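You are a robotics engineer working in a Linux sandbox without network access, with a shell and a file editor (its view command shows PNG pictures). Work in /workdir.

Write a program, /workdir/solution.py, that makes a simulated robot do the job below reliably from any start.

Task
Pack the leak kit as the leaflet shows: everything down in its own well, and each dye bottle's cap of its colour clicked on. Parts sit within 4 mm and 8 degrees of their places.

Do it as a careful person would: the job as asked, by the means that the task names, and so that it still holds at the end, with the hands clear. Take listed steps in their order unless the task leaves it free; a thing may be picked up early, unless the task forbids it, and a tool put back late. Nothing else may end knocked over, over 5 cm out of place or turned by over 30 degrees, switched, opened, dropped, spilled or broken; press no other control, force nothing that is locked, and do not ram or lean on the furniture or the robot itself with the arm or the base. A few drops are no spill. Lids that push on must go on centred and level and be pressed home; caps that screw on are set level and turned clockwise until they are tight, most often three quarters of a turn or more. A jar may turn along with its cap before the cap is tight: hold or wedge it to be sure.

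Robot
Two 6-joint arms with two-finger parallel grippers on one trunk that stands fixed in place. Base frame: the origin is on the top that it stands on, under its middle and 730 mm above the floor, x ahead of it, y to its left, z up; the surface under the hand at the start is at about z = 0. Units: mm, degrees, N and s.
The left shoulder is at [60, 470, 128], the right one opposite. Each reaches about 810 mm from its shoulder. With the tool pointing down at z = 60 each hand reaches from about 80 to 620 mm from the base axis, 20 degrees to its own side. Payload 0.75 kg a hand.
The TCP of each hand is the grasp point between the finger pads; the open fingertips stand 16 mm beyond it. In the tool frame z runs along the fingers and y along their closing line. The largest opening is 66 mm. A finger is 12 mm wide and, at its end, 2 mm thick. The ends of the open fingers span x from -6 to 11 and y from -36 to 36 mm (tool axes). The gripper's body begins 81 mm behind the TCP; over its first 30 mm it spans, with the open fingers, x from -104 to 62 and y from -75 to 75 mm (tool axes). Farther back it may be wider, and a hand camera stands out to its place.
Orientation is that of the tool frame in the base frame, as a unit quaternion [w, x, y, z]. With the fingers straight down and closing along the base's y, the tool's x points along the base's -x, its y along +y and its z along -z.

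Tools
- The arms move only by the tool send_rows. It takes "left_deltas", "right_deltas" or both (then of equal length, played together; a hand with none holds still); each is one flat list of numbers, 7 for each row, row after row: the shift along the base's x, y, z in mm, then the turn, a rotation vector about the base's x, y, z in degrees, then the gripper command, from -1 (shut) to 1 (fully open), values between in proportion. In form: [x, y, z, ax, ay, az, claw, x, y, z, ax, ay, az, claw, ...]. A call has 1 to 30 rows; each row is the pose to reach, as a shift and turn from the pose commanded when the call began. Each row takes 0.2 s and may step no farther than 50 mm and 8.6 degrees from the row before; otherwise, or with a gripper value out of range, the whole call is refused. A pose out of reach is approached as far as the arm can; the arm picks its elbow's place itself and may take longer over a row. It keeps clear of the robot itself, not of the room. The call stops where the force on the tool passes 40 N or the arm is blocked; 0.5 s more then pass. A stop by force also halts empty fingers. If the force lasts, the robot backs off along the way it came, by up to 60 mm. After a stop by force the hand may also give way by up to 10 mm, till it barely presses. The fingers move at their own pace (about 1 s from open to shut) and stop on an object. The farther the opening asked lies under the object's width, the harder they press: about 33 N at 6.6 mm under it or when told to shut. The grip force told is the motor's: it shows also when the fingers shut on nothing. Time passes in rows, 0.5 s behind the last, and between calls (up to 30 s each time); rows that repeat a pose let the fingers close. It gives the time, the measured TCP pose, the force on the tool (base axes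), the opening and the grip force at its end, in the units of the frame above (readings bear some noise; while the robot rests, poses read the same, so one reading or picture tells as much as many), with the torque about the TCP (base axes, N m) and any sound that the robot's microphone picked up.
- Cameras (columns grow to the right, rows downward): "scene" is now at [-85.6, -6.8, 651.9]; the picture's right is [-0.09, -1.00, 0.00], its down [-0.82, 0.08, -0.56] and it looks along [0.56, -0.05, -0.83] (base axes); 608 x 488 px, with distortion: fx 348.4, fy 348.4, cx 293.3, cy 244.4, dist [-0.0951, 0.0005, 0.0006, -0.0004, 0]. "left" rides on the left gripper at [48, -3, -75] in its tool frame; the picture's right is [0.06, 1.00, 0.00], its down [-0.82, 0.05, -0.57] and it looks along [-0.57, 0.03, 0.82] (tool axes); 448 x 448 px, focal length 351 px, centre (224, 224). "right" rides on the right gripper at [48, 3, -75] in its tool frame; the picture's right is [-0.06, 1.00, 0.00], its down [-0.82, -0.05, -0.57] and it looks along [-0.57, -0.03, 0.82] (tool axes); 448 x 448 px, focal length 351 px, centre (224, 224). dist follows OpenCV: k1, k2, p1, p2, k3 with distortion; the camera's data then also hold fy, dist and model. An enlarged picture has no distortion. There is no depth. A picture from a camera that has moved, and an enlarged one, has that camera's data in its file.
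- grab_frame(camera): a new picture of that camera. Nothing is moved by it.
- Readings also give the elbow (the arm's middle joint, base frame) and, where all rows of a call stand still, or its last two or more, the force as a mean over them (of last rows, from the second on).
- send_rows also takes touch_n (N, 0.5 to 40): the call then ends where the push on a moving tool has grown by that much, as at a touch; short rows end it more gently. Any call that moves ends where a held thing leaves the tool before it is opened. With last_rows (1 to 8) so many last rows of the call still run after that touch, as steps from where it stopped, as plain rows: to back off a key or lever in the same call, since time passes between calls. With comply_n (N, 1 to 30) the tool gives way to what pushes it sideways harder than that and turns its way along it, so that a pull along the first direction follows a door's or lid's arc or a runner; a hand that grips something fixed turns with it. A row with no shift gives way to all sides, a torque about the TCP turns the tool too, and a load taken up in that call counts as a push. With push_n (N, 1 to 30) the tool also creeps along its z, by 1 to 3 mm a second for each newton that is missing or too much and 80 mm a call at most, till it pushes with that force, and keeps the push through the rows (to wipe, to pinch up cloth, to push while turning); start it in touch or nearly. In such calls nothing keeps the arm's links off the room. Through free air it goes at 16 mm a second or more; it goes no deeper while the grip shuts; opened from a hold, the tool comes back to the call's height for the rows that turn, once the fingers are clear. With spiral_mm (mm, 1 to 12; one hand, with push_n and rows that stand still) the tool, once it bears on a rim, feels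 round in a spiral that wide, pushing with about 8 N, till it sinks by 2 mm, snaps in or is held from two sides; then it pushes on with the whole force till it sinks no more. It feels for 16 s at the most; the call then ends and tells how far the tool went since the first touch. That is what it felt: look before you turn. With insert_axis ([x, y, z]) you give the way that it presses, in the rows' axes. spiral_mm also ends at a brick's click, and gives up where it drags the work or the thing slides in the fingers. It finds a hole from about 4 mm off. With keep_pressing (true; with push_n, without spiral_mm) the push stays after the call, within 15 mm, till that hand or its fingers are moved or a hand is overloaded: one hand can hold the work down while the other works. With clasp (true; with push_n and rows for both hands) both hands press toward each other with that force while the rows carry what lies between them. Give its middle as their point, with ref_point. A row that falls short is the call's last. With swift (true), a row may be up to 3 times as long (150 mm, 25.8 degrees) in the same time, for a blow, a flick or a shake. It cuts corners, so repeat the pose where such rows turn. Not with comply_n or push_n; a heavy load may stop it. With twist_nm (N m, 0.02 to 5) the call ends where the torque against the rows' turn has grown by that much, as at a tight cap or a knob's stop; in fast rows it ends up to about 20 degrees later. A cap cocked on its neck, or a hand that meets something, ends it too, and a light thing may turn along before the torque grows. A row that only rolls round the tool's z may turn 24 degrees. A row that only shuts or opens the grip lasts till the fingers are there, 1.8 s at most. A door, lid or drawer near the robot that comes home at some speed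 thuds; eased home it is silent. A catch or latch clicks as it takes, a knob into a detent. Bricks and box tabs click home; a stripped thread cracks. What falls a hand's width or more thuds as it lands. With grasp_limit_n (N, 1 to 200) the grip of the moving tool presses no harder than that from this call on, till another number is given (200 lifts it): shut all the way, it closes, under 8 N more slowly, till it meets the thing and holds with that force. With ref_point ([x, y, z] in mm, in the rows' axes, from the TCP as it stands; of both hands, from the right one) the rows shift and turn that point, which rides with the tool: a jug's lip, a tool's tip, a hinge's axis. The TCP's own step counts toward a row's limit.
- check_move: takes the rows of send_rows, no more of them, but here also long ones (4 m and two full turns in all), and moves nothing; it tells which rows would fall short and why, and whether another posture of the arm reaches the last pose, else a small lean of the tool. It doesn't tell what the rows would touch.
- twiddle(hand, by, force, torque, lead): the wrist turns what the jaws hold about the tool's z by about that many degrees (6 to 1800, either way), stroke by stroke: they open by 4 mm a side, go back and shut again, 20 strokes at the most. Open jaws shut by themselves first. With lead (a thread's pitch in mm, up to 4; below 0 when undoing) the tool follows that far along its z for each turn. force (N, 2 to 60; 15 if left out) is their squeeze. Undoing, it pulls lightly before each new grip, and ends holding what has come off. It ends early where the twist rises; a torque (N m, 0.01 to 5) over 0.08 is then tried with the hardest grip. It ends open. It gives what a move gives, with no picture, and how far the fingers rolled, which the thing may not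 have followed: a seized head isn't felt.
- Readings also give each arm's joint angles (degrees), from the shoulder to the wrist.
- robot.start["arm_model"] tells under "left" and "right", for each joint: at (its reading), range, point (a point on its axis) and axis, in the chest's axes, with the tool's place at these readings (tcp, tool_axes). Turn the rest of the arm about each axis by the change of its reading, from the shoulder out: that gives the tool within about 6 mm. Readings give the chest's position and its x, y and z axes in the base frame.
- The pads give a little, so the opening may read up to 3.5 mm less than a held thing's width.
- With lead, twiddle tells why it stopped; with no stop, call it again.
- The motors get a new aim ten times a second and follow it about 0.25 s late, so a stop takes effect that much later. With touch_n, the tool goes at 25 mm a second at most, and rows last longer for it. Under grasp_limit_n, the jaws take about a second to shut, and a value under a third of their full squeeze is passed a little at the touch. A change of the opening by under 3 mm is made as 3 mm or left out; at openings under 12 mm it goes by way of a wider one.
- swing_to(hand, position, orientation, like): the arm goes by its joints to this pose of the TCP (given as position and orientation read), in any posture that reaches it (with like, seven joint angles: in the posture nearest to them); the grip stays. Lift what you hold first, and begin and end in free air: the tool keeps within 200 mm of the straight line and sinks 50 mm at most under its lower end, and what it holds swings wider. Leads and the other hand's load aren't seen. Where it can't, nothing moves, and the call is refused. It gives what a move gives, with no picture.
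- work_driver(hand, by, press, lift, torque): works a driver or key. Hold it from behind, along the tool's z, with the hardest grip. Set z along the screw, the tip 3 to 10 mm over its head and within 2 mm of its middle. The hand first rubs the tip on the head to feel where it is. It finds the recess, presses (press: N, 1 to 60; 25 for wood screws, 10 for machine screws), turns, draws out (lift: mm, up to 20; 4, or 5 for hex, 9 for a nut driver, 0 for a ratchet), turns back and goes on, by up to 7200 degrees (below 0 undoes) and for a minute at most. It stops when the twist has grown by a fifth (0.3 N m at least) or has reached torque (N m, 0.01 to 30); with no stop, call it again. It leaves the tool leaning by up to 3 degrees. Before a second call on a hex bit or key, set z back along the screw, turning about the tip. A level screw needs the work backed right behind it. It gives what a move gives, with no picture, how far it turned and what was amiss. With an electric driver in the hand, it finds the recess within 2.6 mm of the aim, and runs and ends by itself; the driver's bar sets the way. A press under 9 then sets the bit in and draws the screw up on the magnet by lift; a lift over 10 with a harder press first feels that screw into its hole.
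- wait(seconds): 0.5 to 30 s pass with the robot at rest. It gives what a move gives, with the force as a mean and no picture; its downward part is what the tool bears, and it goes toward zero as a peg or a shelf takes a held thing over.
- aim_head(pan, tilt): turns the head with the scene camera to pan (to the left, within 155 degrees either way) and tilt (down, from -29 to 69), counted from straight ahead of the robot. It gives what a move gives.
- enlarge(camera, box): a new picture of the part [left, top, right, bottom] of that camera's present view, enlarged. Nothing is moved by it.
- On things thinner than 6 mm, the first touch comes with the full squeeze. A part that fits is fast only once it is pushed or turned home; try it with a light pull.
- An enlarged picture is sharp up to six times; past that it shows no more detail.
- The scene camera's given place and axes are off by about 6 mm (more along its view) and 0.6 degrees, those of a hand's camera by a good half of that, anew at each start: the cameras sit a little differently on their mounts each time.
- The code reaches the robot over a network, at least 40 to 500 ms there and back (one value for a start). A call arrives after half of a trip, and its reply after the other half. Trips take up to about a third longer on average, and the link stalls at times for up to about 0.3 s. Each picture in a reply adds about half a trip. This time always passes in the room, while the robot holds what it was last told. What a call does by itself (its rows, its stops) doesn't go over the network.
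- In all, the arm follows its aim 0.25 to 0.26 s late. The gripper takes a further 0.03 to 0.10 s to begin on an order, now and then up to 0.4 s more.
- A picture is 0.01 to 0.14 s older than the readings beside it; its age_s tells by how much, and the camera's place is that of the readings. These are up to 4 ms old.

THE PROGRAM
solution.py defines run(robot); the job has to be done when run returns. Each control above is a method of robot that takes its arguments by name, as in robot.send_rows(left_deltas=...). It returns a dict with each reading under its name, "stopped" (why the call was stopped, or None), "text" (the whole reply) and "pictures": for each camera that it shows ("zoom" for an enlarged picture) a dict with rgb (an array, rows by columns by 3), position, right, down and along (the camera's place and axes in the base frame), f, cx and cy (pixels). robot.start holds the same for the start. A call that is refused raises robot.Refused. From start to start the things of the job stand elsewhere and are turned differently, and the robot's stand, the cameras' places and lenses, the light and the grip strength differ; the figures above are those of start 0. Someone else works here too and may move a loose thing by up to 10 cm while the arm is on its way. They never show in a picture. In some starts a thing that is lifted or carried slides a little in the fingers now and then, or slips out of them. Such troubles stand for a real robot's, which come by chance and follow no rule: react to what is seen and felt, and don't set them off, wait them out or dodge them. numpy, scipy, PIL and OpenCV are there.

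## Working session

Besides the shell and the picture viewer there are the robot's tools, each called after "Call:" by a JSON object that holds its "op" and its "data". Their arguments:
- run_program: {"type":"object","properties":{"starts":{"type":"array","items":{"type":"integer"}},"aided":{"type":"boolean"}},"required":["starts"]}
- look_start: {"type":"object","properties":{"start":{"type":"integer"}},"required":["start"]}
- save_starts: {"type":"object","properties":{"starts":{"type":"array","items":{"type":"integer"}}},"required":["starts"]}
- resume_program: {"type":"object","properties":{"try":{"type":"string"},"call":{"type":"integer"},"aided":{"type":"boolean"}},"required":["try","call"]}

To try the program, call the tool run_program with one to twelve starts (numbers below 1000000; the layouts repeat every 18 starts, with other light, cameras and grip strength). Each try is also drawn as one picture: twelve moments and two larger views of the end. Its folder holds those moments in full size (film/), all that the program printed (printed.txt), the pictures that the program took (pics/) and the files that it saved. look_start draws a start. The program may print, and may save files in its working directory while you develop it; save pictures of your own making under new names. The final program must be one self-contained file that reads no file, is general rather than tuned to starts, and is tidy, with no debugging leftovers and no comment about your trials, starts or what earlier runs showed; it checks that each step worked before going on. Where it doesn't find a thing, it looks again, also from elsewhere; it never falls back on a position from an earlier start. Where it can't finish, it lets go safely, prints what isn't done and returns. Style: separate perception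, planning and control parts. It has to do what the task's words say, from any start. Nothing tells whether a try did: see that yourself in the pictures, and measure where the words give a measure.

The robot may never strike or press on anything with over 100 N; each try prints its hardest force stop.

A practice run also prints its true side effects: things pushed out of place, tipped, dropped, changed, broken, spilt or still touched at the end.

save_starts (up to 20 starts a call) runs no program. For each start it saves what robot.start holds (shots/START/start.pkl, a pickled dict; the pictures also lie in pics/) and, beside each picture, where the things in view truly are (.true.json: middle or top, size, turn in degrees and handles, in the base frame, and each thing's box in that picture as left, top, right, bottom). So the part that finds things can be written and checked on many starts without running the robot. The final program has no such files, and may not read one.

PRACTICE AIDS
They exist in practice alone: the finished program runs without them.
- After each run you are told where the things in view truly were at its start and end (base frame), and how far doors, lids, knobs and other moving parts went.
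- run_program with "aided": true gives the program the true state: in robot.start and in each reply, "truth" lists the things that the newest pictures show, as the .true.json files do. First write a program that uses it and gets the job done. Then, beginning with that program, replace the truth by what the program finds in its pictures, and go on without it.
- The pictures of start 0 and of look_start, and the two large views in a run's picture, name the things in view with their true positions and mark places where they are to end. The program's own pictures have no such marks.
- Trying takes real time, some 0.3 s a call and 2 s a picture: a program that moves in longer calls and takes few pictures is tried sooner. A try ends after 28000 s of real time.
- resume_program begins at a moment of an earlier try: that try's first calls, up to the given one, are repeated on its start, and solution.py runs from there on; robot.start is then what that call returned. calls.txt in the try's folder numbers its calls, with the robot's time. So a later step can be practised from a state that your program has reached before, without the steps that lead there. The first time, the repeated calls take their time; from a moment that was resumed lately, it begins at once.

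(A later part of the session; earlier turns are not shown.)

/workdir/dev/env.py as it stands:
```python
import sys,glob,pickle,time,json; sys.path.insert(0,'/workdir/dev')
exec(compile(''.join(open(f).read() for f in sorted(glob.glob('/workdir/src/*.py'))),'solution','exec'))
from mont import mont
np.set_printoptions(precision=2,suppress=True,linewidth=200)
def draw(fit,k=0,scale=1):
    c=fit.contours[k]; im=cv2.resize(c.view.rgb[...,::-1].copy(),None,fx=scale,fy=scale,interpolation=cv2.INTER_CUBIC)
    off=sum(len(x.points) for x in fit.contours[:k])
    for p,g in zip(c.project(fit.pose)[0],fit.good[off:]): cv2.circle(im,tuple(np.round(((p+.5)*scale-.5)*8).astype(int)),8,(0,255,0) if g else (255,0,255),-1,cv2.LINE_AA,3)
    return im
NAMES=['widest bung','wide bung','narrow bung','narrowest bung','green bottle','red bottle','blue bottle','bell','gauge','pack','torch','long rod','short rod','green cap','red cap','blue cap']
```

```bash
cd /workdir && cat src/c_kit.py
```

```text
# ======================================================================================
# The kit: the gripper, the case with its wells, the parts and the ways to hold them
# ======================================================================================

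class Gripper:
    """The gripper's build, in the tool frame."""

    FULL_OPENING = 66.
    TIP = np.array([2.5, 0, 15.5])
    SECTIONS = np.array([  # a finger at a level z: from x to x, and its inner and outer face beyond half the opening
        [15.5, -3, 8.5, 0, 2], [9, -5, 10.3, .6, 5], [1, -8, 12.3, 1.3, 9], [-9, -12, 15, 2.2, 13.5],
        [-20, -16, 18, 3.2, 18.5], [-32, -20, 22, 4.3, 24], [-46, -26, 28, 5.5, 29], [-62, -23, 25, 6, 30]])
    BALLS = np.array(  # rail, cameras, motor and wrist as (x, y, z, radius with a margin)
        [[x, y, z, 8] for x in (-18, 20) for y in np.linspace(-72, 72, 7) for z in (-81, -97)]
        + [[52, 0, -84, 18], [-12, 0, -118, 32], [0, 0, -160, 44], [0, 0, -200, 48]]
        + [[x, y, z, 20] for x, z in ((-76, -122), (-100, -113)) for y in (-9, 9)], float)

    @classmethod
    def fingers(cls, opening):
        """Points on the fingers' edges, for one opening or an array of them."""
        z, x0, x1, inner, outer = cls.SECTIONS.T
        one = np.vstack([np.c_[x, y, z] for x in (x0, x1) for y in (inner, outer)] + [np.c_[(x0 + x1) / 2, outer, z]])
        one = one + np.multiply.outer(np.asarray(opening) / 2, Y)[..., None, :]
        return np.concatenate([one, one * (1, -1, 1)], -2)

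    @classmethod
    def shape(cls, opening):
        """What the fingers may hide from a camera."""
        def ring(section, side):
            z, x0, x1, inner, outer = section + [.7, -1.2, 1.2, -.4, 1.5]
            return [(x, side * (opening / 2 + y), z) for x, y in ((x0, inner), (x1, inner), (x1, outer), (x0, outer))]
        levels = cls.SECTIONS[[0, 5, 6, 7]]
        return Shape([Prism(ring(a, side), ring(b, side), 'finger', spacing=30)
                      for side in (1, -1) for a, b in zip(levels, levels[1:])])


FOAM_TOP, MAT_TOP, WALL = 42., 12., 3.9
MAT_SPAN = np.array([[-128., -420], [232, 420]])
WELLS = {
    'widest bung': Well(-61.5, -117, 27, 16), 'wide bung': Well(-61.5, -51, 22, 16), 'narrow bung': Well(-61.5, 5, 18, 16),
    'narrowest bung': Well(-61.5, 53, 14.5, 16), 'bell': Well(-61.5, 115, 24, 14),
    'green bottle': Well(3.5, -125, 15, 20, 'green'), 'red bottle': Well(3.5, -75, 15, 20, 'red'),
    'blue bottle': Well(3.5, -25, 15, 20, 'blue'), 'gauge': Well(3.5, 33, 27, 13), 'stem': Well(3.5, 65.4, (8.4, 20), 13),
    'pack': Well(3.5, 123, (22, 15), 15.6), 'torch': Well(63.5, -85, (13.1, 53.6), 10.7),
    'long rod': Well(50.5, 70, (8.1, 67.3), 5.7), 'short rod': Well(80.5, 70, (8.1, 45.3), 5.7)}
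CRADLE_X, CRADLE_TOP, CRADLES = 172, 7, {'torch': (-140, 39, 12), 'long rod': (15, 49.5, 7), 'short rod': (170, 33, 7)}
FOAM = Foam((98.3, 155), list(WELLS.values()), (17.05, 21.25))


def case_shape():
    """The case, from the middle of its foam's top."""
    (a, b), heights = FOAM.half, (MAT_TOP - FOAM_TOP, WALL)
    sides = [((a, a + WALL), (-b - WALL, b + WALL)), ((-a, a), (b, b + WALL))]
    return Shape([FOAM] + [block(xs, ys, heights, 'orange', spin(2, turn), 6) for xs, ys in sides for turn in (0, 180)])


def fixture_shapes():
    """The mat, the table, the stops round the case and the cradles of the rods and the torch, in the case's frame."""
    floor, mat = pose(-FOAM_TOP * Z), pose((MAT_TOP - FOAM_TOP) * Z)
    stops = [((102.5, 112), (126, 156)), ((102.5, 112), (-156, -126)), ((-15, 15), (159, 169))]
    shapes = [Shape([block(*MAT_SPAN.T, (0, MAT_TOP), 'mat', floor, 8)]),
              Shape([block((-900, MAT_SPAN[1, 0]), (-900, 900), (-30, 0), 'table', floor, 200)]),
              Shape([block(xs, ys, (0, 9), 'stop', mat @ spin(2, turn)) for xs, ys in stops for turn in (0, 180)])]
    for y, span, r in CRADLES.values():
        pieces = [((-r - 4.5, r + 4.5), (0, CRADLE_TOP))] + [((x, x + 4), (CRADLE_TOP, r + 10)) for x in (r + .5, -r - 4.5)]
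        shapes.append(Shape([block(xs, (-4, 4), zs, 'wood', mat @ pose([CRADLE_X, y + end, 0]))
                             for xs, zs in pieces for end in (-span, span)]))
    return shapes


def leaflet_shape():
    """The leaflet on its stand, from the middle of the stand's underside; it faces along x."""
    board = block((-4, 0), (-210, 210), (0, 300), 'white', pose([96, 0, 5]) @ spin(1, -30), 8)
    struts = [Prism(*[[(-84, y + d, 4), (90, y + d, 4), (-29, y + d, 213)] for d in (-2, 2)], 'card', spacing=8)
              for y in (-126, 126)]
    return Shape([block((-96.5, 96.5), (-210, 210), (0, 4), 'card', spacing=8), board] + struts)


class Grasps:
    """Ways to hold a part: the tool's poses in the part's frame, the widths between the closed fingers, their costs,
    and how the part turns in the tool frame as the pads close; till then it takes up its breadth between them."""

    def __init__(self, poses, widths, costs, skews=np.eye(4)):
        self.poses, self.widths, self.costs, self.skews = poses, widths, costs, np.broadcast_to(skews, poses.shape)
        self.breadths = (widths + 11 * np.hypot(self.skews[..., 0, 1], self.skews[..., 2, 1])) / self.skews[..., 1, 1]
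        self.openings, self.releases = (np.minimum(self.breadths + spare, Gripper.FULL_OPENING) for spare in (11, 8))

    def __getitem__(self, index):
        return Grasps(self.poses[index], self.widths[index], self.costs[index], self.skews[index])


def pinch(spot, width, azimuths, pitches, bites, cost=0., frame=np.eye(3)):
    """Grasps that close on a spot of a part: along the y axis of a frame turned by each azimuth round its z, the
    tool coming down that z and then pitched round the closing line; bite is how far the tips pass the spot."""
    azimuth, pitch, bite = (a.ravel() for a in np.meshgrid(azimuths, pitches, bites))
    poses = pose(spot, frame @ about(2, azimuth) @ about(1, pitch) @ DOWN) @ pose(np.outer(bite, Z) - Gripper.TIP)
    return poses, np.full(len(bite), float(width)), cost + .5 * (max(bites) - bite)


class Part:
    """A loose part, built round the z axis of its frame.

    rests: its poses on a level ground, so many of the first ones usual; steady: those that it may be set down in;
    spins: the turns that change nothing about it; seat: its pose when packed, in the frame of the case or (a cap) of
    its bottle; depth: how far it goes in there; play: how far off it still goes in; drop: how far above its seat it
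    may be let go; push: the usual force for a tight fit; squeeze: the grip's force; homes: where it is kept; drab:
    whether its colours are common ones; capped: for a cap, the shape of its bottle with it on; bias: how far beside
    its seat to aim, as learnt where it caught; lead: how far past its seat the fingers last turned it; last: where it
    was, if it has been lost and not looked at closely since; misses: where a hand has looked for it in vain since it
    was last held; cramped: whether fingers have just failed to get round it; searches: how many in a row have failed.
    """

    def __init__(self, name, solids, rests, spins, pinches, seat, depth, play, squeeze, drop=0, push=0, usual=1,
                 homes=(), drab=False, winged=False):
        self.name, self.shape, self.spins, self.pose, self.last, self.misses = name, Shape(solids), spins, None, None, []
        self.seat, self.depth, self.play, self.squeeze, self.drop, self.push = seat, depth, play, squeeze, drop, push
        self.winged, self.bottle, self.capped, self.clicked, self.cramped = winged, None, None, False, False
        self.bias, self.lead, self.searches = np.zeros(3), 0., 0
        rims = np.vstack([solid.creases[0] for solid in solids])
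        self.skin = rims[np.unique(np.round(rims / 7), axis=0, return_index=True)[1]]
        self.middle = self.shape.middle * Z
        self.rests = [pose(turn=turn) @ pose(-self.middle) for turn in rests]
        self.rests = [shifted(rest, -apply(rest, rims)[:, 2].min() * Z) for rest in self.rests]
        self.steady, self.usual, self.homes, self.drab, self.packed = {0}, usual, homes, drab, False
        grasps = Grasps(*(np.concatenate(column) for column in zip(*pinches)))
        self.grasps = grasps[self.fits(grasps)]

    def distance(self, points):
        return self.shape.distance(points.reshape(-1, 3), 1).reshape(points.shape[:-1])

    def fits(self, grasps):
        """Whether the fingers, closed to these grasps, touch the part with nothing but their pads."""
        return self.distance(apply(grasps.poses, Gripper.fingers(grasps.breadths + 1))).min(1) > 0

    def varied_grasps(self, rows):
        """A grasp for each row of six numbers: one of the usual ones, changed by a turn round the part's axis, a shift
        along the tool's x and z, and a skew round these two."""
        (which, turn, x, z, roll, yaw), tip = rows.T, Gripper.TIP - 4 * Z
        grasps = self.grasps[which.astype(int)]
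        skews = pose(tip, rot(np.c_[roll, 0 * x, yaw])) @ pose(-tip)
        poses = spin(2, turn if self.round else 180 * np.round(turn / 180) * (len(self.spins) - 1)) @ grasps.poses
        return Grasps(poses @ pose(np.c_[x, 0 * x, z]) @ skews, grasps.widths, (roll ** 2 + yaw ** 2) / 14 ** 2, skews)

    def cover(self, grasps):
        """How far inside their edges the pads bear on the part, once they have closed on it."""
        x, z = grid(np.arange(-2, 9, 1.5), np.arange(14.5, 5, -1.5)).reshape(-1, 2).T
        pads = np.c_[x, 0 * x, z] + np.multiply.outer(np.outer((1, -1), grasps.widths / 2 - 1), Y)[:, :, None]
        bearing = (self.distance(apply(grasps.poses @ inverse(grasps.skews), pads)) < -.88).all(0)
        return (bearing * np.minimum(Gripper.TIP[2] - z, 6.3 - np.abs(x - Gripper.TIP[0]))).max(1)

    def squashed(self, hold, share):
        """The shape when the fingers press it to a share of its width; hold is its pose in the tool frame."""
        warp = inverse(hold) @ np.diag([1, share, 1, 1]) @ hold
        return Shape([Squashed(solid, warp) for solid in self.shape.solids])

    @property
    def round(self):
        return len(self.spins) > 2

    def headings(self, rest, step):
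        """The turns about the vertical that make a difference to the part when it rests so."""
        upright = abs(rest[2, 2]) > .99
        return np.arange(0, 360 / len(self.spins) - 1 if upright else 360, step)

    def centre(self):
        return apply(self.pose, [self.middle])[0]

    def doubt(self, T):
        """How much better a fit at this pose has to be, for the times that the part was not there after all."""
        return .15 * sum(np.linalg.norm(apply(T, [self.middle])[0] - miss) < 12 for miss in self.misses)

    def present_rest(self):
        return int(np.argmax([((rest @ self.spins)[:, 2, :3] @ self.pose[2, :3]).max() for rest in self.rests]))

    def nearest(self, T, like):
        """Of the poses that come to the same as T, the one nearest to another pose."""
        if self.round:
            return pose(T[:3, 3], swing(like[:3, 2], T[:3, 2]) @ like[:3, :3])
        return max(T @ self.spins, key=lambda same: np.trace(same[:3, :3].T @ like[:3, :3]))


UPRIGHT, LYING = np.eye(3), about(1, 90)
ROUND, HALF_TURN, NO_TURN = (spin(2, np.arange(0, 360, step)) for step in (15, 180, 360))
HALF_CIRCLE, CIRCLE = np.arange(0, 180, 15), np.arange(0, 360, 15)


def pitches(most, step=10):
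    return np.arange(-most, most + 1, step)


def seat_in(name, turn=np.eye(3), offset=(0, 0, 0)):
    well = WELLS[name]
    depth = well.depth + 2.1  # the cut goes on a little into the yellow layer
    return pose(np.r_[well.centre, -depth] + offset, turn), depth


def bung(name, radius, wing, squeeze=30):
    plate = radius - 1.5
    solids = lathe([(plate - 4, 0, ''), (plate - 4, 2.4, 'rubber'), (plate, 2.4, ''), (plate, 5.7, 'yellow'),
                    (radius, 7.7, 'rubber'), (radius, 22, 'rubber'), (plate, 24, 'rubber'), (plate, 27.3, 'yellow'),
                    (8.5, 27.3, ''), (8.5, 41, 'yellow'), (4.95, 41, ''), (4.95, 50, 'steel')])
    solids.append(Pebble((wing, 4, 7.3), 2.5, 'yellow', pose(40.9 * Z)))
    pinches = [pinch(37 * Z, 17, [0], pitches(130), [6]),
               pinch(18 * Z, 2 * radius, HALF_CIRCLE, pitches(120, 15), [4], 2.5)]
    rests = [UPRIGHT] + [LYING @ about(2, roll) for roll in (0, 45, 90, 135)]
    return Part(name, solids, rests, HALF_TURN, pinches, *seat_in(name, about(2, 90)), 2.3, squeeze, push=20, winged=True)


def bell():
    solids = lathe([(20, 0, ''), (23, 4.5, 'grey'), (23, 19.6, 'grey'), (8.9, 34.5, 'grey'), (7.9, 34.5, ''), (7.9, 52.3, 'brass')])
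    pinches = [pinch(44 * Z, 15.8, [0], pitches(130), [7]), pinch(16 * Z, 46, [0], pitches(120), [4], 4)]
    return Part('bell', solids, [UPRIGHT, LYING, about(1, 122)], ROUND, pinches, *seat_in('bell'), 2.3, 25, drop=10, drab=True)


def gauge():
    marks = [(-135, -3, 18, .5, 22)] + [(-135 - 54 * k, 17.5, 21.5, .38, 21.4) for k in range(1, 6)]
    solids = lathe([(22, 0, ''), (22, 4, 'zinc'), (24.7, 4, ''), (24.7, 20, 'zinc')])
    solids += [Cup(25.75, 20, 25.2, 'zinc', 23.15, 21.3, 'dial'), block((20, 38), (-6.55, 6.55), (3.7, 16.8), 'brass'),
               Cone(6.1, 38, 6.1, 49.5, 'brass', pose(10.3 * Z, LYING))]
    solids += [block((r0, r1), (-half, half), (21.3, top), 'rubber', spin(2, turn), 1.5) for turn, r0, r1, half, top in marks]
    pinches = [pinch(19.5 * Z, 51.2, np.r_[pitches(45, 15), 180 + pitches(45, 15)], pitches(120), [5.5])]
    rests = [UPRIGHT, about(0, 90), about(0, -90), about(1, -90), about(0, 180)]
    return Part('gauge', solids, rests, NO_TURN, pinches, *seat_in('gauge', about(2, 90)), 1.5, 30, drop=10, drab=True)


def pack():
    pinches = [pinch(27 * Z, 28, [90], pitches(130), [9]), pinch(27 * Z, 42, [0], pitches(130), [9], .5)]
    solids = [Pebble((14.08, 21.14, 18.1), 2.1, 'carton', pose(18 * Z))]
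    return Part('pack', solids, [UPRIGHT, LYING, about(0, 90)], HALF_TURN, pinches, *seat_in('pack', about(2, 90)), 1, 7, drop=10, drab=True)


def stick(name, profile, squeeze):
    """A rod or the torch."""
    radius, half = max(p[0] for p in profile), profile[-1][1]
    pinches = [pinch(off * Z, 2 * radius, [0], np.r_[90 + pitches(70), -90 + pitches(70)], [4, 7], abs(off) / 8)
               for off in half * np.array([-.4, -.2, 0, .2, .4])]
    along, cradle = about(0, -90), (CRADLE_X, CRADLES[name][0], MAT_TOP - FOAM_TOP + CRADLE_TOP + radius)
    return Part(name, lathe(profile), [LYING], ROUND, pinches, *seat_in(name, along, radius * Z), 1.2, squeeze, drop=15,
                homes=[pose(cradle, along)])


def rod(name, half):
    ends = [-half, -.715 * half - 5.85, -.715 * half + 5.85, .715 * half - 5.85, .715 * half + 5.85, half]
    return stick(name, [(7.05, z, 'steel' if k % 2 else 'brass') for k, z in enumerate(ends)], 30)


def bottle(colour):
    solids = lathe([(12.7, 0, ''), (14.2, 1.6, colour), (14.2, 26, colour), (14.2, 46.3, 'white'), (14.2, 51, colour),
                    (8.3, 57.4, colour), (4.95, 57.4, ''), (4.95, 70.5, 'white'), (2.6, 72.3, 'white')])
    pinches = [pinch(40 * Z, 28.2, [0], pitches(140), [9])]
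    return Part(colour + ' bottle', solids, [UPRIGHT, LYING], ROUND, pinches, *seat_in(colour + ' bottle'), 1.8, 15, drop=10, usual=2)


def cap(colour, its_bottle):
    def solids(place):
        return lathe([(9.7, 2, ''), (9.7, 21.5, colour), (7.2, 24, colour)], place) + [
            Cup(9.7, -2, 0, colour, 6, -1.9, colour + ' bore', place @ spin(0, 180))]
    pinches = [pinch(13 * Z, 19.4, [0], pitches(170), [4, 6.5]), pinch(12 * Z, 24, [0], [0], [4, 6.5], 2, about(0, 90)),
               pinch(12 * Z, 24, [0], [0], [4, 6.5], 2, about(0, -90))]
    part = Part(colour + ' cap', solids(np.eye(4)), [LYING, UPRIGHT, about(0, 180)], ROUND, pinches, pose(56.1 * Z), 16, 1.8, 30, push=9)
    part.bottle, part.capped, part.steady = its_bottle, Shape(its_bottle.shape.solids + solids(part.seat)), {0, 1}
    return part


def kit():
    """The parts, in the order of the leaflet's steps."""
    bottles = {colour: bottle(colour) for colour in ('blue', 'red', 'green')}
    torch = stick('torch', [(10.7, -52, ''), (11.95, -50.7, 'purple'), (11.95, 50.7, 'purple'), (10.7, 52, 'purple')], 25)
    return [bung('widest bung', 26, 18.75, 18), bung('wide bung', 21, 18.75), bung('narrow bung', 17, 18.75),
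            bung('narrowest bung', 13.5, 15.3), pack(), gauge(), bell(), rod('long rod', 66), rod('short rod', 44), torch,
            *bottles.values(), *(cap(colour, its_bottle) for colour, its_bottle in bottles.items())]


class World:
    """Where everything is believed to be."""

    def __init__(self):
        self.parts = kit()
        self.case_shape, self.fixtures, self.leaflet_shape = case_shape(), fixture_shapes(), leaflet_shape()
        self.case = self.leaflet = None

    def bodies(self, *left_out):
        """The shapes with their poses."""
        fixed = [(shape, self.case) for shape in [self.case_shape] + self.fixtures] + [(self.leaflet_shape, self.leaflet)]
        return [(shape, T) for shape, T in fixed + [(part.shape, part.pose) for part in self.parts]
                if T is not None and not any(shape is other for other in left_out)]

    def level(self, xy):
        """The height of the foam, the mat or the table at these places."""
        local = (np.asarray(xy) - self.case[:2, 3]) @ self.case[:2, :2]
        on_mat = ((local > MAT_SPAN[0]) & (local < MAT_SPAN[1])).all(-1)
        return np.where((np.abs(local) < FOAM.half + WALL).all(-1), FOAM_TOP, MAT_TOP * on_mat)

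    def by_case(self, part):
        """Whether a part is in the case or close beside it."""
        return (np.abs(apply(inverse(self.case), [part.centre()])[0, :2]) < FOAM.half + 25).all()

    def out_of_wall(self, part, T):
        """A part's pose, moved out of the case's wall if it lies on the mat and reaches into that."""
        local, half = apply(inverse(self.case) @ T, part.skin), FOAM.half + WALL
        k = (np.abs(local.mean(0)[:2]) - half).argmax()
        side, inside = np.sign(local[:, k].mean()), (np.abs(local[:, :2]) < half).all(1) & (local[:, 2] < WALL)
        depth = (half[k] - side * local[inside, k]).max(initial=0)
        return shifted(T, self.case[:3, k] * side * depth) if depth < 14 and local[:, 2].min() < MAT_TOP - FOAM_TOP + 4 else T

    def room(self, part, T):
        """How far a part at this pose would be from all else but the ground and what is fixed on it."""
        return min(shape.distance(apply(inverse(place) @ T, part.skin), 60).min() for shape, place in self.bodies(part.shape, *self.fixtures))

    def seat(self, part):
        return (part.bottle.pose if part.bottle else self.case) @ part.seat

    def offset(self, part):
        """The shift of a part's middle from its seat, and its turn."""
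        return difference(part.pose @ pose(part.middle), part.nearest(self.seat(part), part.pose) @ pose(part.middle))

    def near_seat(self, part, sideways, height, angle):
        """Whether a part is within so much of its seat; its ends may be 2 mm higher than its middle."""
        if part.pose is None or part.bottle and part.bottle.pose is None:
            return False
        offset = self.offset(part)
        ends = apply(part.pose - part.nearest(self.seat(part), part.pose), part.skin)[:, 2].max()
        return np.linalg.norm(offset[:2]) < sideways and max(offset[2], ends - 2) < height and np.linalg.norm(offset[3:]) < angle

    def settle(self, part):
        """Notes whether a part is packed. A cap that is clicked on is from then on one with its bottle."""
        part.last, part.packed = None, part.clicked if part.bottle else self.near_seat(part, 3, 2.5, 6)
        if part.packed and part.bottle:
            part.bottle.shape = part.capped
            self.parts.remove(part)

    def lodged(self, part):
        """Whether a tight part is so far in that it had better be pressed on than pulled out."""
        return part.push > 0 and self.near_seat(part, 5, part.depth - 6, 25)

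    def note_lean(self, part):
        """A part that has caught on the rim of its well leans away from there: it is to be aimed that way."""
        lean = np.cross(self.offset(part)[3:], Z)
        part.bias = .6 * (part.bias + part.play * unit(lean) * (np.linalg.norm(lean) > 2 and not part.push))

    def lose(self, part):
        part.last, part.pose, part.packed = part.pose, None, False

    def missing(self):
        return [part for part in self.parts if part.pose is None]

    def ground(self, everywhere, step=4):
        """A grid of the places where a part may be: round the case, or also in it and far off."""
        local = grid(range(-330 if everywhere else -230, 234, step), range(-560, 561, step)).reshape(-1, 2)
        places = apply(self.case, np.insert(local[everywhere | (np.abs(local) > FOAM.half + 10).any(1)], 2, 0, 1))
        places[:, 2] = self.level(places[:, :2])
        return places[(np.abs(apply(inverse(self.leaflet), places)[:, :2]) > self.leaflet_shape.high[:2] + 3).any(1)]
```

```bash
cd /workdir && sed -n 246,275p runs/035_start115/calls.txt | cut -c1-330; ls runs/035_start115/pics | sed -n 1,400p | grep -E '^(24|25|26|27|28)[0-9]_' | tr '\n' ' '
```

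```text
246 432.6 s send_rows
247 433.9 s send_rows
248 435.2 s send_rows
249 436.5 s send_rows
250 437.9 s send_rows
251 438.3 s grab_frame
252 439.9 s send_rows
253 440.3 s grab_frame
254 441.9 s send_rows
255 443.2 s send_rows
256 445.6 s send_rows
257 447.9 s send_rows
258 450.1 s send_rows
259 451.7 s send_rows
260 452.1 s grab_frame
261 453.7 s send_rows
262 455.0 s send_rows
263 455.4 s grab_frame
264 457.4 s send_rows
265 459.1 s send_rows
266 460.4 s send_rows
267 461.6 s send_rows
268 463.3 s send_rows
269 464.6 s send_rows
270 465.9 s send_rows
271 466.2 s grab_frame
272 468.2 s send_rows
273 471.5 s send_rows
274 473.6 s send_rows
275 475.7 s send_rows
```

```bash
cd /workdir && cat src/g_arm.py; cat dev/hooks.py; cat dev/mont.py; cat dev/t_survey.py
```

```text
# ======================================================================================
# Control: moving one arm and its fingers
# ======================================================================================

class Setback(Exception):
    """A step didn't go as planned."""


class Arm:
    """Moves one arm by joint paths, aiming ahead of each joint by its sag and its friction."""

    JUMP = np.array([.12, .25, .6, .25, .5, .3])  # a joint that breaks loose goes at least so far
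    SCATTER = np.array([.06, .12, .2, .1, .17, .13])  # and it comes to rest about so far from where it should
    TEAMS = np.insert((np.arange(32)[:, None] >> np.arange(5)) & 1, 1, 1, 1)  # the shoulder with any of the other joints

    def __init__(self, robot, name):
        self.robot, self.name, self.reading = robot, name, robot.start
        mount = inverse(self.read_pose()) @ View(robot.start['pictures'][name]).place
        self.kin = Kinematics(robot.start['arm_model'][name], np.array(robot.start['chest position']), mount)
        self.opening, self.aim, self.way, self.adrift = Gripper.FULL_OPENING, None, np.zeros(6), True
        self.trim = np.zeros((2, 6))  # what each joint's lag has been found to differ by, going back and going on
        self.clicked = False

    def value(self, key):
        return self.reading[f'{self.name}_{key}']

    def read_pose(self):
        w, x, y, z = self.value('orientation')
        return pose(self.value('position'), Rotation.from_quat([x, y, z, w]).as_matrix())

    def joints(self):
        """The joint readings, sharpened by the finer reading of the tool's pose."""
        q = np.delete(np.array(self.value('joint angles')), 2)
        weight = 1 / np.array([.1, .1, .1, .06, .06, .06])
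        slope = self.kin.jacobian(q) * weight[:, None]
        miss = difference(self.read_pose(), self.kin.nominal(q)[0]) * weight
        return q + np.linalg.solve(slope.T @ slope + np.eye(6) / .05 ** 2, slope.T @ miss)

    def tool(self):
        return self.kin.tool(self.joints())

    def width(self):
        return self.value('gripper_width')

    def lag(self, q, way):
        """By how much the joints stay off their aim at q, when they last moved this way (-1 to 1 each)."""
        T, elbow, wrist = self.kin.nominal(q)
        out = [np.linalg.norm(p[:2] - self.kin.shoulder[:2]) for p in (elbow, wrist, wrist + 75 * T[:3, 2])]
        load = np.dot(out, [8.9e-3, 3.7e-3, 7.4e-3]) * np.array([0, 1, 0, 0, 0, 0])
        sag, friction = .21 * load + [0, 0, .33, 0, 0, 0], .07 * load + [.16, .63, .45, .19, .27, .22]
        return sag - way * friction + ((1 - way) * self.trim[0] + (1 + way) * self.trim[1]) / 2

    def note_lag(self, moved):
        """Learns from where these joints have come to rest in free air."""
        q = self.joints()
        self.trim += .3 * np.clip(q - self.aim - self.lag(q, self.way), -1, 1) * moved * (self.way == [[-1], [1]])

    def command(self, control, **arguments):
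        try:
            self.reading = getattr(self.robot, control)(**arguments)
        except self.robot.Refused as refusal:
            raise Setback(f'refused: {refusal}') from None
        self.clicked |= any(sound in self.reading['text'] for sound in ('snap', 'click'))
        if self.reading['stopped']:
            self.aim, self.way, self.adrift = self.joints(), np.zeros(6), True
            raise Setback(self.reading['stopped'])

    def anchor(self):
        """Makes the commanded pose known again, by commanding the present one outright. Needs free air."""
        q = self.joints()
        aim = q - self.lag(q, np.zeros(6))
        T = self.kin.nominal(aim)[0]
        x, y, z, w = Rotation.from_matrix(T[:3, :3]).as_quat().tolist()
        self.command('swing_to', hand=self.name, position=T[:3, 3].tolist(), orientation=[w, x, y, z], like=np.insert(q, 2, 0).tolist())
        self.aim, self.way, self.adrift = aim, np.zeros(6), False

    def play(self, aims, **options):
        """Sends one row for each aim, and more where aims lie too far apart."""
        rows = [self.aim]
        for aim in aims:
            step = difference(self.kin.nominal(aim)[0], self.kin.nominal(rows[-1])[0])
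            parts = int(max(np.linalg.norm(step[:3]) / 47, np.linalg.norm(step[3:]) / 8.2)) + 1
            rows += list(np.linspace(rows[-1], aim, parts + 1)[1:])
        rows = np.array(rows[1:])
        while len(rows):
            deltas = difference(self.kin.nominal(rows[:30])[0], self.kin.nominal(self.aim)[0])
            count = int(np.argmax(np.r_[np.linalg.norm(deltas[:, 3:], axis=1), 180] > 165))
            flat = np.c_[deltas[:count], np.full(count, 2 * self.opening / Gripper.FULL_OPENING - 1)].ravel().tolist()
            self.command('send_rows', **{self.name + '_deltas': flat}, **options)
            self.aim, rows = rows[count - 1], rows[count:]

    def follow(self, path, speed):
        """Goes through the joint readings of a path at a speed, or at one for each, setting off and arriving gently."""
        corners = np.vstack([self.joints(), path])
        marks = np.arange(len(corners))
        shares = np.linspace(0, len(path), 200)
        dense = np.array([np.interp(shares, marks, joint) for joint in corners.T]).T
        poses = self.kin.nominal(dense)[0]
        steps = difference(poses[1:], poses[:-1])
        spans = np.r_[0, np.maximum(np.linalg.norm(steps[:, :3], axis=1), 5.2 * np.linalg.norm(steps[:, 3:], axis=1)) + 1e-6]
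        gone, limit = np.cumsum(spans), np.interp(shares, marks[1:], np.broadcast_to(speed, len(path)))
        limit[[0, -1]] = 25
        clock = np.cumsum(spans / (limit + 4 * np.abs(gone[:, None] - gone)).min(1))
        ticks = np.linspace(0, clock[-1], int(clock[-1] / .2) + 2)[1:]
        aims, before = [], corners[0]
        for q in np.array([np.interp(ticks, clock, joint) for joint in dense.T]).T:
            self.way = np.clip(self.way + (q - before) / .08, -1, 1)
            aims.append(q - self.lag(q, self.way))
            before = q
        self.play(aims + aims[-1:])
        self.note_lag(np.ptp(corners, axis=0) > 1)

    def glide(self, goal, speed=60.):
        """Takes the tool to a pose on a straight line."""
        start = self.tool()
        step = difference(goal, start)
        shares = np.linspace(0, 1, int(np.abs(step).max() / 8) + 2)[1:, None]
        path, ok = self.kin.solve(pose(start[:3, 3] + shares * step[:3], rot(shares * step[3:]) @ start[:3, :3]), 2.5)
        if not ok.all() or np.abs(np.diff(np.vstack([self.joints(), path]), axis=0)).max() > 30:
            raise Setback('out of reach')
        self.follow(path, speed)

    def nudge(self, step, ahead=0., rows=1):
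        """Turns those joints whose step isn't zero, and leaves the others stuck where they are."""
        q, moving = self.joints(), step != 0
        self.way = np.where(moving, np.sign(step), self.way)
        return [np.where(moving, q + share * step + ahead - self.lag(q, self.way), self.aim)
                for share in np.r_[np.arange(1, rows + 1) / rows, 1]]

    def heave(self, rise):
        """Raises or lowers the tool by the shoulder alone, which never lets it swerve."""
        q = self.joints()
        self.play(self.nudge(self.kin.heaved(q, rise) - q, rows=int(abs(rise) / 7) + 1))

    def height(self, goal, point):
        """How far a point of the tool is above where the goal puts it."""
        return ((self.tool() - goal) @ pose(point))[2, 3]

    def correction(self, goal, point, tolerance):
        """The joints' step that brings a point of the tool to where the goal puts it. A joint takes no part where
        its scatter would cost more than it gains, by the tolerance of each shift and turn."""
        q = self.joints()
        landed = self.kin.heaved(q, -self.height(goal, point), point)
        miss = difference(goal @ pose(point), self.kin.tool(landed) @ pose(point))
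        slope = self.kin.jacobian(landed, point) / tolerance[:, None]
        teams = slope * self.TEAMS[:, None]
        across = np.swapaxes(teams, 1, 2)
        steps = np.linalg.solve(across @ teams + np.eye(6) / 2.5 ** 2, (across @ (miss / tolerance))[..., None])[..., 0]
        level = slope - np.outer(slope[:, 1], slope[2] / slope[2, 1])
        costs = ((miss / tolerance - steps @ slope.T) ** 2).sum(1) + self.TEAMS @ (.5 * ((level * self.SCATTER) ** 2).sum(0) + .5)
        return landed - q + steps[costs.argmin()]

    def line_up(self, goal, point, tolerance, tries=7):
        """Sets the other joints, in free air above the goal, so that the shoulder alone can lower the tool onto it.
        Tells whether anything had to move."""
        start = self.reading
        for _ in range(tries):
            step = self.correction(goal, point, tolerance) * (1 - SHOULDER)
            if not step.any():
                break
            q, rises = self.joints(), self.kin.jacobian(self.joints(), point)[2]
            lowest = self.height(goal, point) + np.minimum(step * rises - (step != 0) * self.JUMP * np.abs(rises), 0).sum()
            if lowest < 3:
                self.heave(6 - lowest)
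                continue
            short = (step != 0) & (np.abs(step) < self.JUMP)
            run_up = np.where(short, step + 1.4 * self.JUMP * np.where(np.abs(rises) > 1, np.sign(rises), -np.sign(step)), step)
            aims = self.nudge(run_up)
            if short.any():
                self.way = np.where(short, np.sign(step - run_up), self.way)
                aims += [np.where(short, q + step - self.lag(q, self.way), aims[-1])] * 2
            self.play(aims)
            self.note_lag(step != 0)
        return self.reading is not start

    def lower(self, goal, point, slack=1.2):
        """Lowers a point of the tool by the shoulder to the height that the goal gives it, never pressing hard; tells
        how far above that it stays."""
        for ahead in (-.1, .1, .4):
            height, q = self.height(goal, point), self.joints()
            if height < slack:
                break
            self.play(self.nudge(self.kin.heaved(q, -height, point) - q, ahead, int(height / 4) + 1))
        return self.height(goal, point)

    def sink(self, goal, point, tolerance):
        """Takes a point of the tool straight down to where the goal puts it; tells how far above that it stays."""
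        self.play(self.nudge(self.correction(goal, point, tolerance), rows=2))
        return self.height(goal, point)

    def stray(self, goal):
        """The level shift and the turn that would bring the fingertips in line with the goal."""
        return difference(goal @ pose(Gripper.TIP), self.tool() @ pose(Gripper.TIP)) * (1, 1, 0, 1, 1, 1)

    def press(self, force, step, farthest=np.inf):
        """Presses straight down with the fingertips, by aiming past the joints as far as they give under that force
        (N) but no more than farthest, and aside by a shift and turn."""
        q, self.way = self.joints(), SHOULDER
        aside, (turns, shift) = np.linalg.solve(self.kin.jacobian(q, Gripper.TIP), step), self.kin.give(q, Gripper.TIP)
        self.play([q + aside + min(force, farthest / abs(shift[2])) * turns - self.lag(q, self.way)] * 3)

    def relax(self):
        """Aims each joint at the middle of its friction, so that the tool presses on nothing and stays where it is."""
        q, self.way = self.joints(), np.zeros(6)
        self.play([q - self.lag(q, self.way)])

    def grip(self, opening, force=200.):
        """Sets the fingers, and waits till they are there or hold something."""
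        rows = 1 + int(abs(opening - self.width()) / 33)
        self.opening = opening
        self.play([self.aim] * rows, grasp_limit_n=float(force))

    def look(self):
        """A view from the hand's camera, placed by the calibration."""
        view = View(self.robot.grab_frame(camera=self.name)['pictures'][self.name], self.tool() @ self.kin.lens())
        return view.screen([(Gripper.shape(self.width() + 2 * (self.opening == 0)), self.tool())])


# ---------------- dev hooks ----------------
import sys,signal,pickle,time,os,traceback,functools
np.set_printoptions(precision=1,suppress=True,linewidth=250)
_L=None; _S=dict(t=0,n=0,calls=0,truth=None); _MOVES=[]
def _log(*a):
    print('%4.0f #%d'%(_S['t'],_S['calls']),*[('%.2f'%x if isinstance(x,float) else x) for x in a],file=_L,flush=True)
def _bark(*a): raise SystemExit('watchdog')
def _draw(fit,tag,k=0):
    _S['n']+=1; v=fit.views[k]; im=v.rgb[...,::-1].copy()
    if fit.expected and any(c.view is v for c in fit.contours):
        c=[c for c in fit.contours if c.view is v][0]
        for p,g in zip(c.project(fit.pose)[0],fit.good[0 if c is fit.contours[0] else len(fit.contours[0].points):]): cv2.circle(im,tuple(np.round(p*8).astype(int).tolist()),8,(0,255,0) if g else (255,0,255),-1,cv2.LINE_AA,3)
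    cv2.putText(im,'%d %s %.2f'%(_S['n'],tag,fit.quality),(3,14),0,.5,(255,255,255),1,cv2.LINE_AA)
    W=_S['world']; names={id(p.shape):p.name for p in W.parts}; names.update({id(p.capped):p.name+'ped' for p in W.parts if p.capped}); names[id(W.case_shape)]='case'; names[id(W.leaflet_shape)]='leaflet'; names.update({id(f):k for k,f in enumerate(W.fixtures)})
    pickle.dump(dict(tag=tag,png=cv2.imencode('.png',v.rgb)[1],f=v.f,centre=v.centre,place=v.place,shape=names.get(id(fit.shape)) or fit.shape._name,squash=getattr(fit.shape,'_squash',None),pose=fit.pose,pivot=fit.pivot,args=fit._args,truth=_S['truth'],case=W.case,
        around=[(names.get(id(s),getattr(s,'_opening',None)),T) for s,T in fit.around+v.screens()]),open('f%04d.pkl'%_S['n'],'wb'))
    cv2.imwrite('d%04d.jpg'%_S['n'],im,[1,80]); return 'd%d q%.2f/%d'%(_S['n'],fit.quality,fit.expected)
class _Robot:
    def __init__(s,r): s.r=r; s.start=r.start; s.Refused=r.Refused
    def __getattr__(s,k):
        def f(**a):
            out=getattr(s.r,k)(**a); _S['calls']+=1; _S['t']=out.get('time_s',_S['t'])
            if out.get('stopped'): _log('STOPPED',out['stopped'])
            for line in out['text'].split('\n'):
                if any(w in line.lower() for w in('sound','click','thud','heard')) and k!='enlarge': _log('SOUND',line[:200])
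            if k=='grab_frame': _S['pic']=out['pictures'][a['camera']]
            if out.get('truth'): _S['truth']=out['truth']
            return out
        return f
def _wrap(cls,name,after=None,before=None):
    old=getattr(cls,name)
    @functools.wraps(old)
    def new(s,*a,**k):
        t=time.process_time(); pre=before(s,*a,**k) if before else None
        r=old(s,*a,**k); _S['dt']=time.process_time()-t
        if after: after(s,r,pre,*a,**k)
        return r
    setattr(cls,name,new)
def _true(part):
    ts=[t for t in _S['truth'] or [] if t['name'].split()[-1]==part.name.split()[-1]]
    if not ts or part.pose is None: return ''
    t=min(ts,key=lambda t:np.linalg.norm(t['centre']-part.centre())); return 'TRUE %s tilt %s yaw %s'%(np.array(t['centre'])-apply(part.pose,[part.shape.middle])[0],t['tilt'],t['yaw'])
_wrap(World,'__init__',lambda s,*a:_S.update(world=s))
_wrap(Fit,'__init__',lambda s,r,_,views,shape,guess,around,spread,reach=4.,*a,**k:setattr(s,'_args',(guess,spread,reach)))
_gs=Gripper.shape.__func__
def _gshape(c,o): r=_gs(c,o); r._opening=float(o); return r
Gripper.shape=classmethod(_gshape)
_sq=Part.squashed
def _squashed(s,hold,share): r=_sq(s,hold,share); r._name=s.name; r._squash=(hold,share); return r
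Part.squashed=_squashed
_old_best=best_fit
def best_fit(view,part,guess,around,spread,reach):
    f=_old_best(view,part,guess,around,spread,reach); _log('   fit',part.name,_draw(f,part.name),difference(f.pose@pose(part.middle),part.nearest(guess,f.pose)@pose(part.middle))); return f
_old_rw=right_way_round
def right_way_round(fit,refit):
    f=_old_rw(fit,refit)
    if f is not fit: _log('FLIP',_draw(fit,'before'))
    return f
_wrap(Hand,'see_case',lambda s,f,_,v,p,d:_log('   case',_draw(f,'case'),difference(f.pose@pose(f.pivot),s.world.case@pose(f.pivot))))
_wrap(Hand,'see_held',lambda s,f,_,v,g,sp,r:_log('   held',_draw(f,'held'),difference(inverse(s.arm.tool())@f.pose@pose(f.pivot),s.hold@pose(f.pivot)),'w',s.arm.width(),'sq' if hasattr(f.shape,'_squash') else ''))
def _drift(s,*a):
    d=np.array(_S['pic']['position'])-(s.read_pose()@s.kin.mount)[:3,3]
    if np.abs(d).max()>2.5: _log('DRIFT',d)
_wrap(Arm,'look',_drift)
def _miss(s,g,p): return difference(g@pose(p),s.kin.tool(s.kin.heaved(s.joints(),-s.height(g,p),p))@pose(p))
_wrap(Arm,'line_up',lambda s,r,n,g,p,*a:_log('   line',n[1][[0,1,3,4,5]],'->',_miss(s,g,p)[[0,1,3,4,5]],'h%.0f'%s.height(g,p),_S['calls']-n[0]),lambda s,g,p,*a:(_S['calls'],_miss(s,g,p)))
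_wrap(Arm,'lower',lambda s,r,n,g,p,*a:_log('   lower',difference(s.tool()@pose(p),g@pose(p)),_S['calls']-n),lambda s,*a:_S['calls'])
_wrap(Arm,'sink',lambda s,r,n,g,p,*a:_log('   sink',difference(s.tool()@pose(p),g@pose(p))))
_wrap(Arm,'stray',lambda s,r,_,g:_log('   stray',r[[0,1,3,4,5]],'h%.1f'%s.height(g,Gripper.TIP),'F',np.array(s.value('contact_force')).round().astype(int)))
def _blocked(s,r,_,*a):
    if not r:
        _log('BLOCKED',s.part.name,_true(s.part)); _S['blk']=_S.get('blk',0)+1
        if _S['blk']>globals().get('_BLK',14): raise SystemExit('too many blocks')
_wrap(Hand,'insert',_blocked)
_wrap(Hand,'calibrate',lambda s,r,_,*a:_log('calibrated',s.arm.name,len(s.kin.sightings),s.kin.errors))
_wrap(Hand,'grasp',lambda s,r,_,p,*a:_log('  taken',r,_true(p)),lambda s,p,T,g:_log('TAKE',p.name,s.arm.name,p.centre(),'tilt %.0f'%angle_between(T[:3,2],-Z),'w',float(g.widths),'q',s.kin.solve(T)[0]))
_wrap(Hand,'set_down',None,lambda s,m:_log('SET',s.part.name,'final' if m.final else m.target[:3,3],'cost',float(m.cost),'tilt %.0f'%angle_between(m.tool[:3,2],-Z),'lift %.1f'%(m.tool@s.hold-m.target)[2,3],'q',s.kin.solve(m.tool)[0]))
_wrap(Arm,'play',lambda s,r,pre,aims,**k:_MOVES.append(dict(h=s.name,call=_S['calls'],q0=pre[0],a0=pre[1],q=s.joints(),a=s.aim,n=len(aims),way=s.way)),lambda s,*a,**k:(s.joints(),s.aim))
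_wrap(Arm,'grip',lambda s,r,_,o,*a:_log('   grip',float(o),'->',s.width(),s.value('grip_force')))
_wrap(Space,'route',lambda s,r,_,*a,**k:_log('   route',None if r is None else float(r[1].min()),_S['dt']) if r is None or r[1].min()<5 or _S['dt']>1.5 else 0)
_wrap(Planner,'first_move',lambda s,r,_,p:_log('   plan',p.name,r is not None,_S['dt']) if _S['dt']>1.5 or r is None else 0)
_wrap(Planner,'makeshift_move',lambda s,r,_,p:_log('MAKESHIFT',p.name,r and (r[0],rotvec(r[2].skews),s.spaces[r[0]].gaps(s.spaces[r[0]].kin.solve(r[1])[0][None],r[2].openings,[p.shape])),_S['dt']))
_wrap(Finder,'review',lambda s,r,_,*a:_log('GONE',[p.name for p in r]) if r else 0)
_wrap(Finder,'inventory',lambda s,r,_,*a:_log('FOUND',[(p.name,p.centre().round().tolist()) for p in r] if len(r)<8 else len(r),'missing',[p.name for p in s.world.missing()],_S['dt']))
_wrap(Packer,'judge',lambda s,r,_,h,p:_log("PACKED" if p.packed else 'LEFT',p.name,None if p.pose is None else s.world.offset(p),_true(p)))
_wrap(Fit,'__init__',lambda s,r,_,views,*a,**k:_log('   both',_draw(s,'near'),_draw(s,'far',1),difference(s.pose@pose(s.pivot),s._args[0]@pose(s.pivot))) if len(views)>1 else 0)
_wrap(Finder,'search_near',lambda s,r,_,p,v:_log('NEAR',p.name,r and _draw(r,'near')))
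_wrap(Hand,'roll',lambda s,r,_,p,*a:_log('  rolled',_true(p)),lambda s,p,T,st:_log('ROLL',p.name,s.arm.name,p.centre(),st,'z',T[:3,2]*100,'y',T[:3,1]*100,_true(p)))
_wrap(Packer,'scout',None,lambda s,p:_log('SCOUT',p.name))
_wrap(Hand,'overlook',None,lambda s,p:_log('OVERLOOK',p.name))
_wrap(Hand,'see_capped',lambda s,r,_,c,v:_log('   capped',r))
_wrap(Hand,'press_on',None,lambda s:_log('PRESS ON',s.part.name))
_wrap(Finder,'audit',lambda s,r,pre,*a:_log('AUDIT',[p.name for p in pre if not p.packed]),lambda s,*a:[p for p in s.world.parts if p.packed])
_wrap(Finder,'follow_case',lambda s,r,c,*a:_log('CASE MOVED',difference(s.world.case,c)) if c is not s.world.case else 0,lambda s,*a:s.world.case)
def _init(s,*a):
    _log('SETBACK',*a); Exception.__init__(s,*a); _S['set']=_S.get('set',0)+1
    if _S['set']>globals().get('_MOST',8): raise SystemExit('too many setbacks')
Setback.__init__=_init
_run=run
def run(robot):
    global _L
    _L=open('log.txt','w'); signal.signal(signal.SIGALRM,_bark); signal.alarm(_WATCH); t=time.time()
    try: (_main if '_main' in globals() else _run)(_Robot(robot))
    except BaseException: traceback.print_exc(file=_L); print(traceback.format_exc()[-300:] if not isinstance(sys.exc_info()[1],SystemExit) else sys.exc_info()[1])
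    finally: pickle.dump(_MOVES,open('moves.pkl','wb')); _log('END real %.0f cpu %.0f'%(time.time()-t,time.process_time())); signal.alarm(0)
import sys,cv2,numpy as np
def mont(ims,out,cols=3,h=None):
    ims=[cv2.imread(i) if isinstance(i,str) else i for i in ims]
    if h: ims=[cv2.resize(i,(int(i.shape[1]*h/i.shape[0]),h),interpolation=cv2.INTER_AREA if h<i.shape[0] else cv2.INTER_CUBIC) for i in ims]
    H=max(i.shape[0] for i in ims); W=max(i.shape[1] for i in ims)
    rows=(len(ims)+cols-1)//cols
    g=np.zeros((rows*H,cols*W,3),np.uint8)
    for k,i in enumerate(ims): g[k//cols*H:k//cols*H+i.shape[0],k%cols*W:k%cols*W+i.shape[1]]=i
    cv2.imwrite(out,g)
if __name__=='__main__':
    mont(sys.argv[4:],sys.argv[1],int(sys.argv[2]),int(sys.argv[3]))
from env import *
import json
def pic(f):
    d=json.load(open(f[:-4]+'.json')); d['rgb']=cv2.imread(f)[...,::-1].copy(); return d
class Replay:
    def __init__(s,run): s.z=sorted(glob.glob(f'/workdir/runs/{run}/pics/0*_zoom.png')); s.w=sorted(glob.glob(f'/workdir/runs/{run}/pics/0*_scene.png'))[1]
    def aim_head(s,**k): pass
    def grab_frame(s,**k): return dict(pictures=dict(scene=pic(s.w)))
    def enlarge(s,**k): return dict(pictures=dict(zoom=pic(s.z.pop(0))))
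def setup(run):
    W=World(); F=Finder(W,Overview(Replay(run),lambda:[])); F.find_workplace(); return W,F,F.panorama()
def check(run,W):
    st=int(run.split('start')[1])%18; T=json.load(open(glob.glob(f'/workdir/shots/{st}/pics/*scene.true.json')[0])); T=T if isinstance(T,list) else T['things']
    rod=[t for t in T if 'long' in t['name']]; out=[]
    back=pose([rod[0]['centre'][0]-172,rod[0]['centre'][1]-15,42])@inverse(W.case) if rod else np.eye(4)
    for p in W.parts:
        if p.pose is None: out.append(p.name+' NONE'); continue
        c=apply(back@p.pose,[p.shape.middle])[0]; e=min([np.linalg.norm(c-t['centre']) for t in T if t['name'].split()[-1]==p.name.split()[-1]],default=0)
        if e>6: out.append('%s %.0f'%(p.name,e))
    return ' | '.join(out)
if __name__=='__main__':
    for run in sys.argv[1:]:
        t=time.time(); W,F,views=setup(run); F.inventory(views,False); print(run,check(run,W),'%.0fs'%(time.time()-t),flush=True)
```

```bash
cd /workdir && ls runs/035_start115/pics | wc -l; ls runs/035_start115/pics | grep png | sed -n 50,110p | tr '\n' ' '; echo; grep -n -E "grab_frame|enlarge" runs/035_start115/calls.txt | sed -n 50,110p | awk '{print $1,$2,$4}' | tr '\n' ';'
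```

```text
872
1013_zoom.png 1016_right.png 1018_right.png 1023_right.png 1026_right.png 102_left.png 1034_right.png 1036_right.png 1044_right.png 1049_right.png 1050_zoom.png 1051_zoom.png 1052_zoom.png 1058_left.png 105_left.png 1060_left.png 1066_left.png 1069_left.png 1073_left.png 1079_left.png 107_left.png 1084_left.png 1085_zoom.png 1086_zoom.png 1087_zoom.png 1092_right.png 1094_right.png 1102_right.png 1104_right.png 1110_right.png 1118_right.png 1123_right.png 1125_zoom.png 1126_zoom.png 1127_zoom.png 1128_zoom.png 1129_zoom.png 1130_zoom.png 1131_zoom.png 1134_right.png 1137_right.png 1139_right.png 1148_right.png 114_left.png 1151_right.png 1156_right.png 1158_right.png 115_zoom.png 1168_right.png 116_zoom.png 1175_right.png 1177_right.png 117_zoom.png 1183_zoom.png 1184_zoom.png 1185_zoom.png 1189_right.png 1192_right.png 1194_right.png 1201_zoom.png 1202_zoom.png 
99:99 192.2 grab_frame;105:105 201.7 grab_frame;108:108 211.7 grab_frame;114:114 220.5 grab_frame;122:122 231.6 grab_frame;127:127 237.8 grab_frame;129:129 243.7 enlarge;130:130 244.4 enlarge;131:131 244.9 enlarge;132:132 245.5 enlarge;135:135 251.6 grab_frame;137:137 254.2 grab_frame;145:145 266.1 grab_frame;147:147 271.5 grab_frame;150:150 275.1 grab_frame;156:156 283.1 grab_frame;161:161 289.6 grab_frame;163:163 296.1 enlarge;164:164 296.8 enlarge;165:165 297.3 enlarge;166:166 297.9 enlarge;170:170 307.6 grab_frame;172:172 310.1 grab_frame;179:179 320.1 grab_frame;181:181 325.9 grab_frame;188:188 335.5 grab_frame;200:200 352.5 grab_frame;205:205 358.7 grab_frame;207:207 364.5 enlarge;208:208 365.2 enlarge;209:209 365.8 enlarge;210:210 366.4 enlarge;214:214 376.4 grab_frame;216:216 379.0 grab_frame;225:225 392.1 enlarge;226:226 392.8 enlarge;227:227 393.3 enlarge;231:231 403.6 grab_frame;234:234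 409.9 grab_frame;236:236 412.6 grab_frame;242:242 421.3 grab_frame;245:245 431.1 grab_frame;251:251 438.3 grab_frame;253:253 440.3 grab_frame;260:260 452.1 grab_frame;263:263 455.4 grab_frame;271:271 466.2 grab_frame;277:277 477.5 grab_frame;282:282 485.0 grab_frame;287:287 493.7 grab_frame;293:293 501.5 grab_frame;297:297 506.5 grab_frame;305:305 520.3 grab_frame;307:307 522.3 grab_frame;312:312 531.5 grab_frame;315:315 534.8 grab_frame;324:324 558.8 grab_frame;327:327 562.1 grab_frame;333:333 569.6 grab_frame;339:339 577.6 enlarge;340:340 578.2 enlarge;
```

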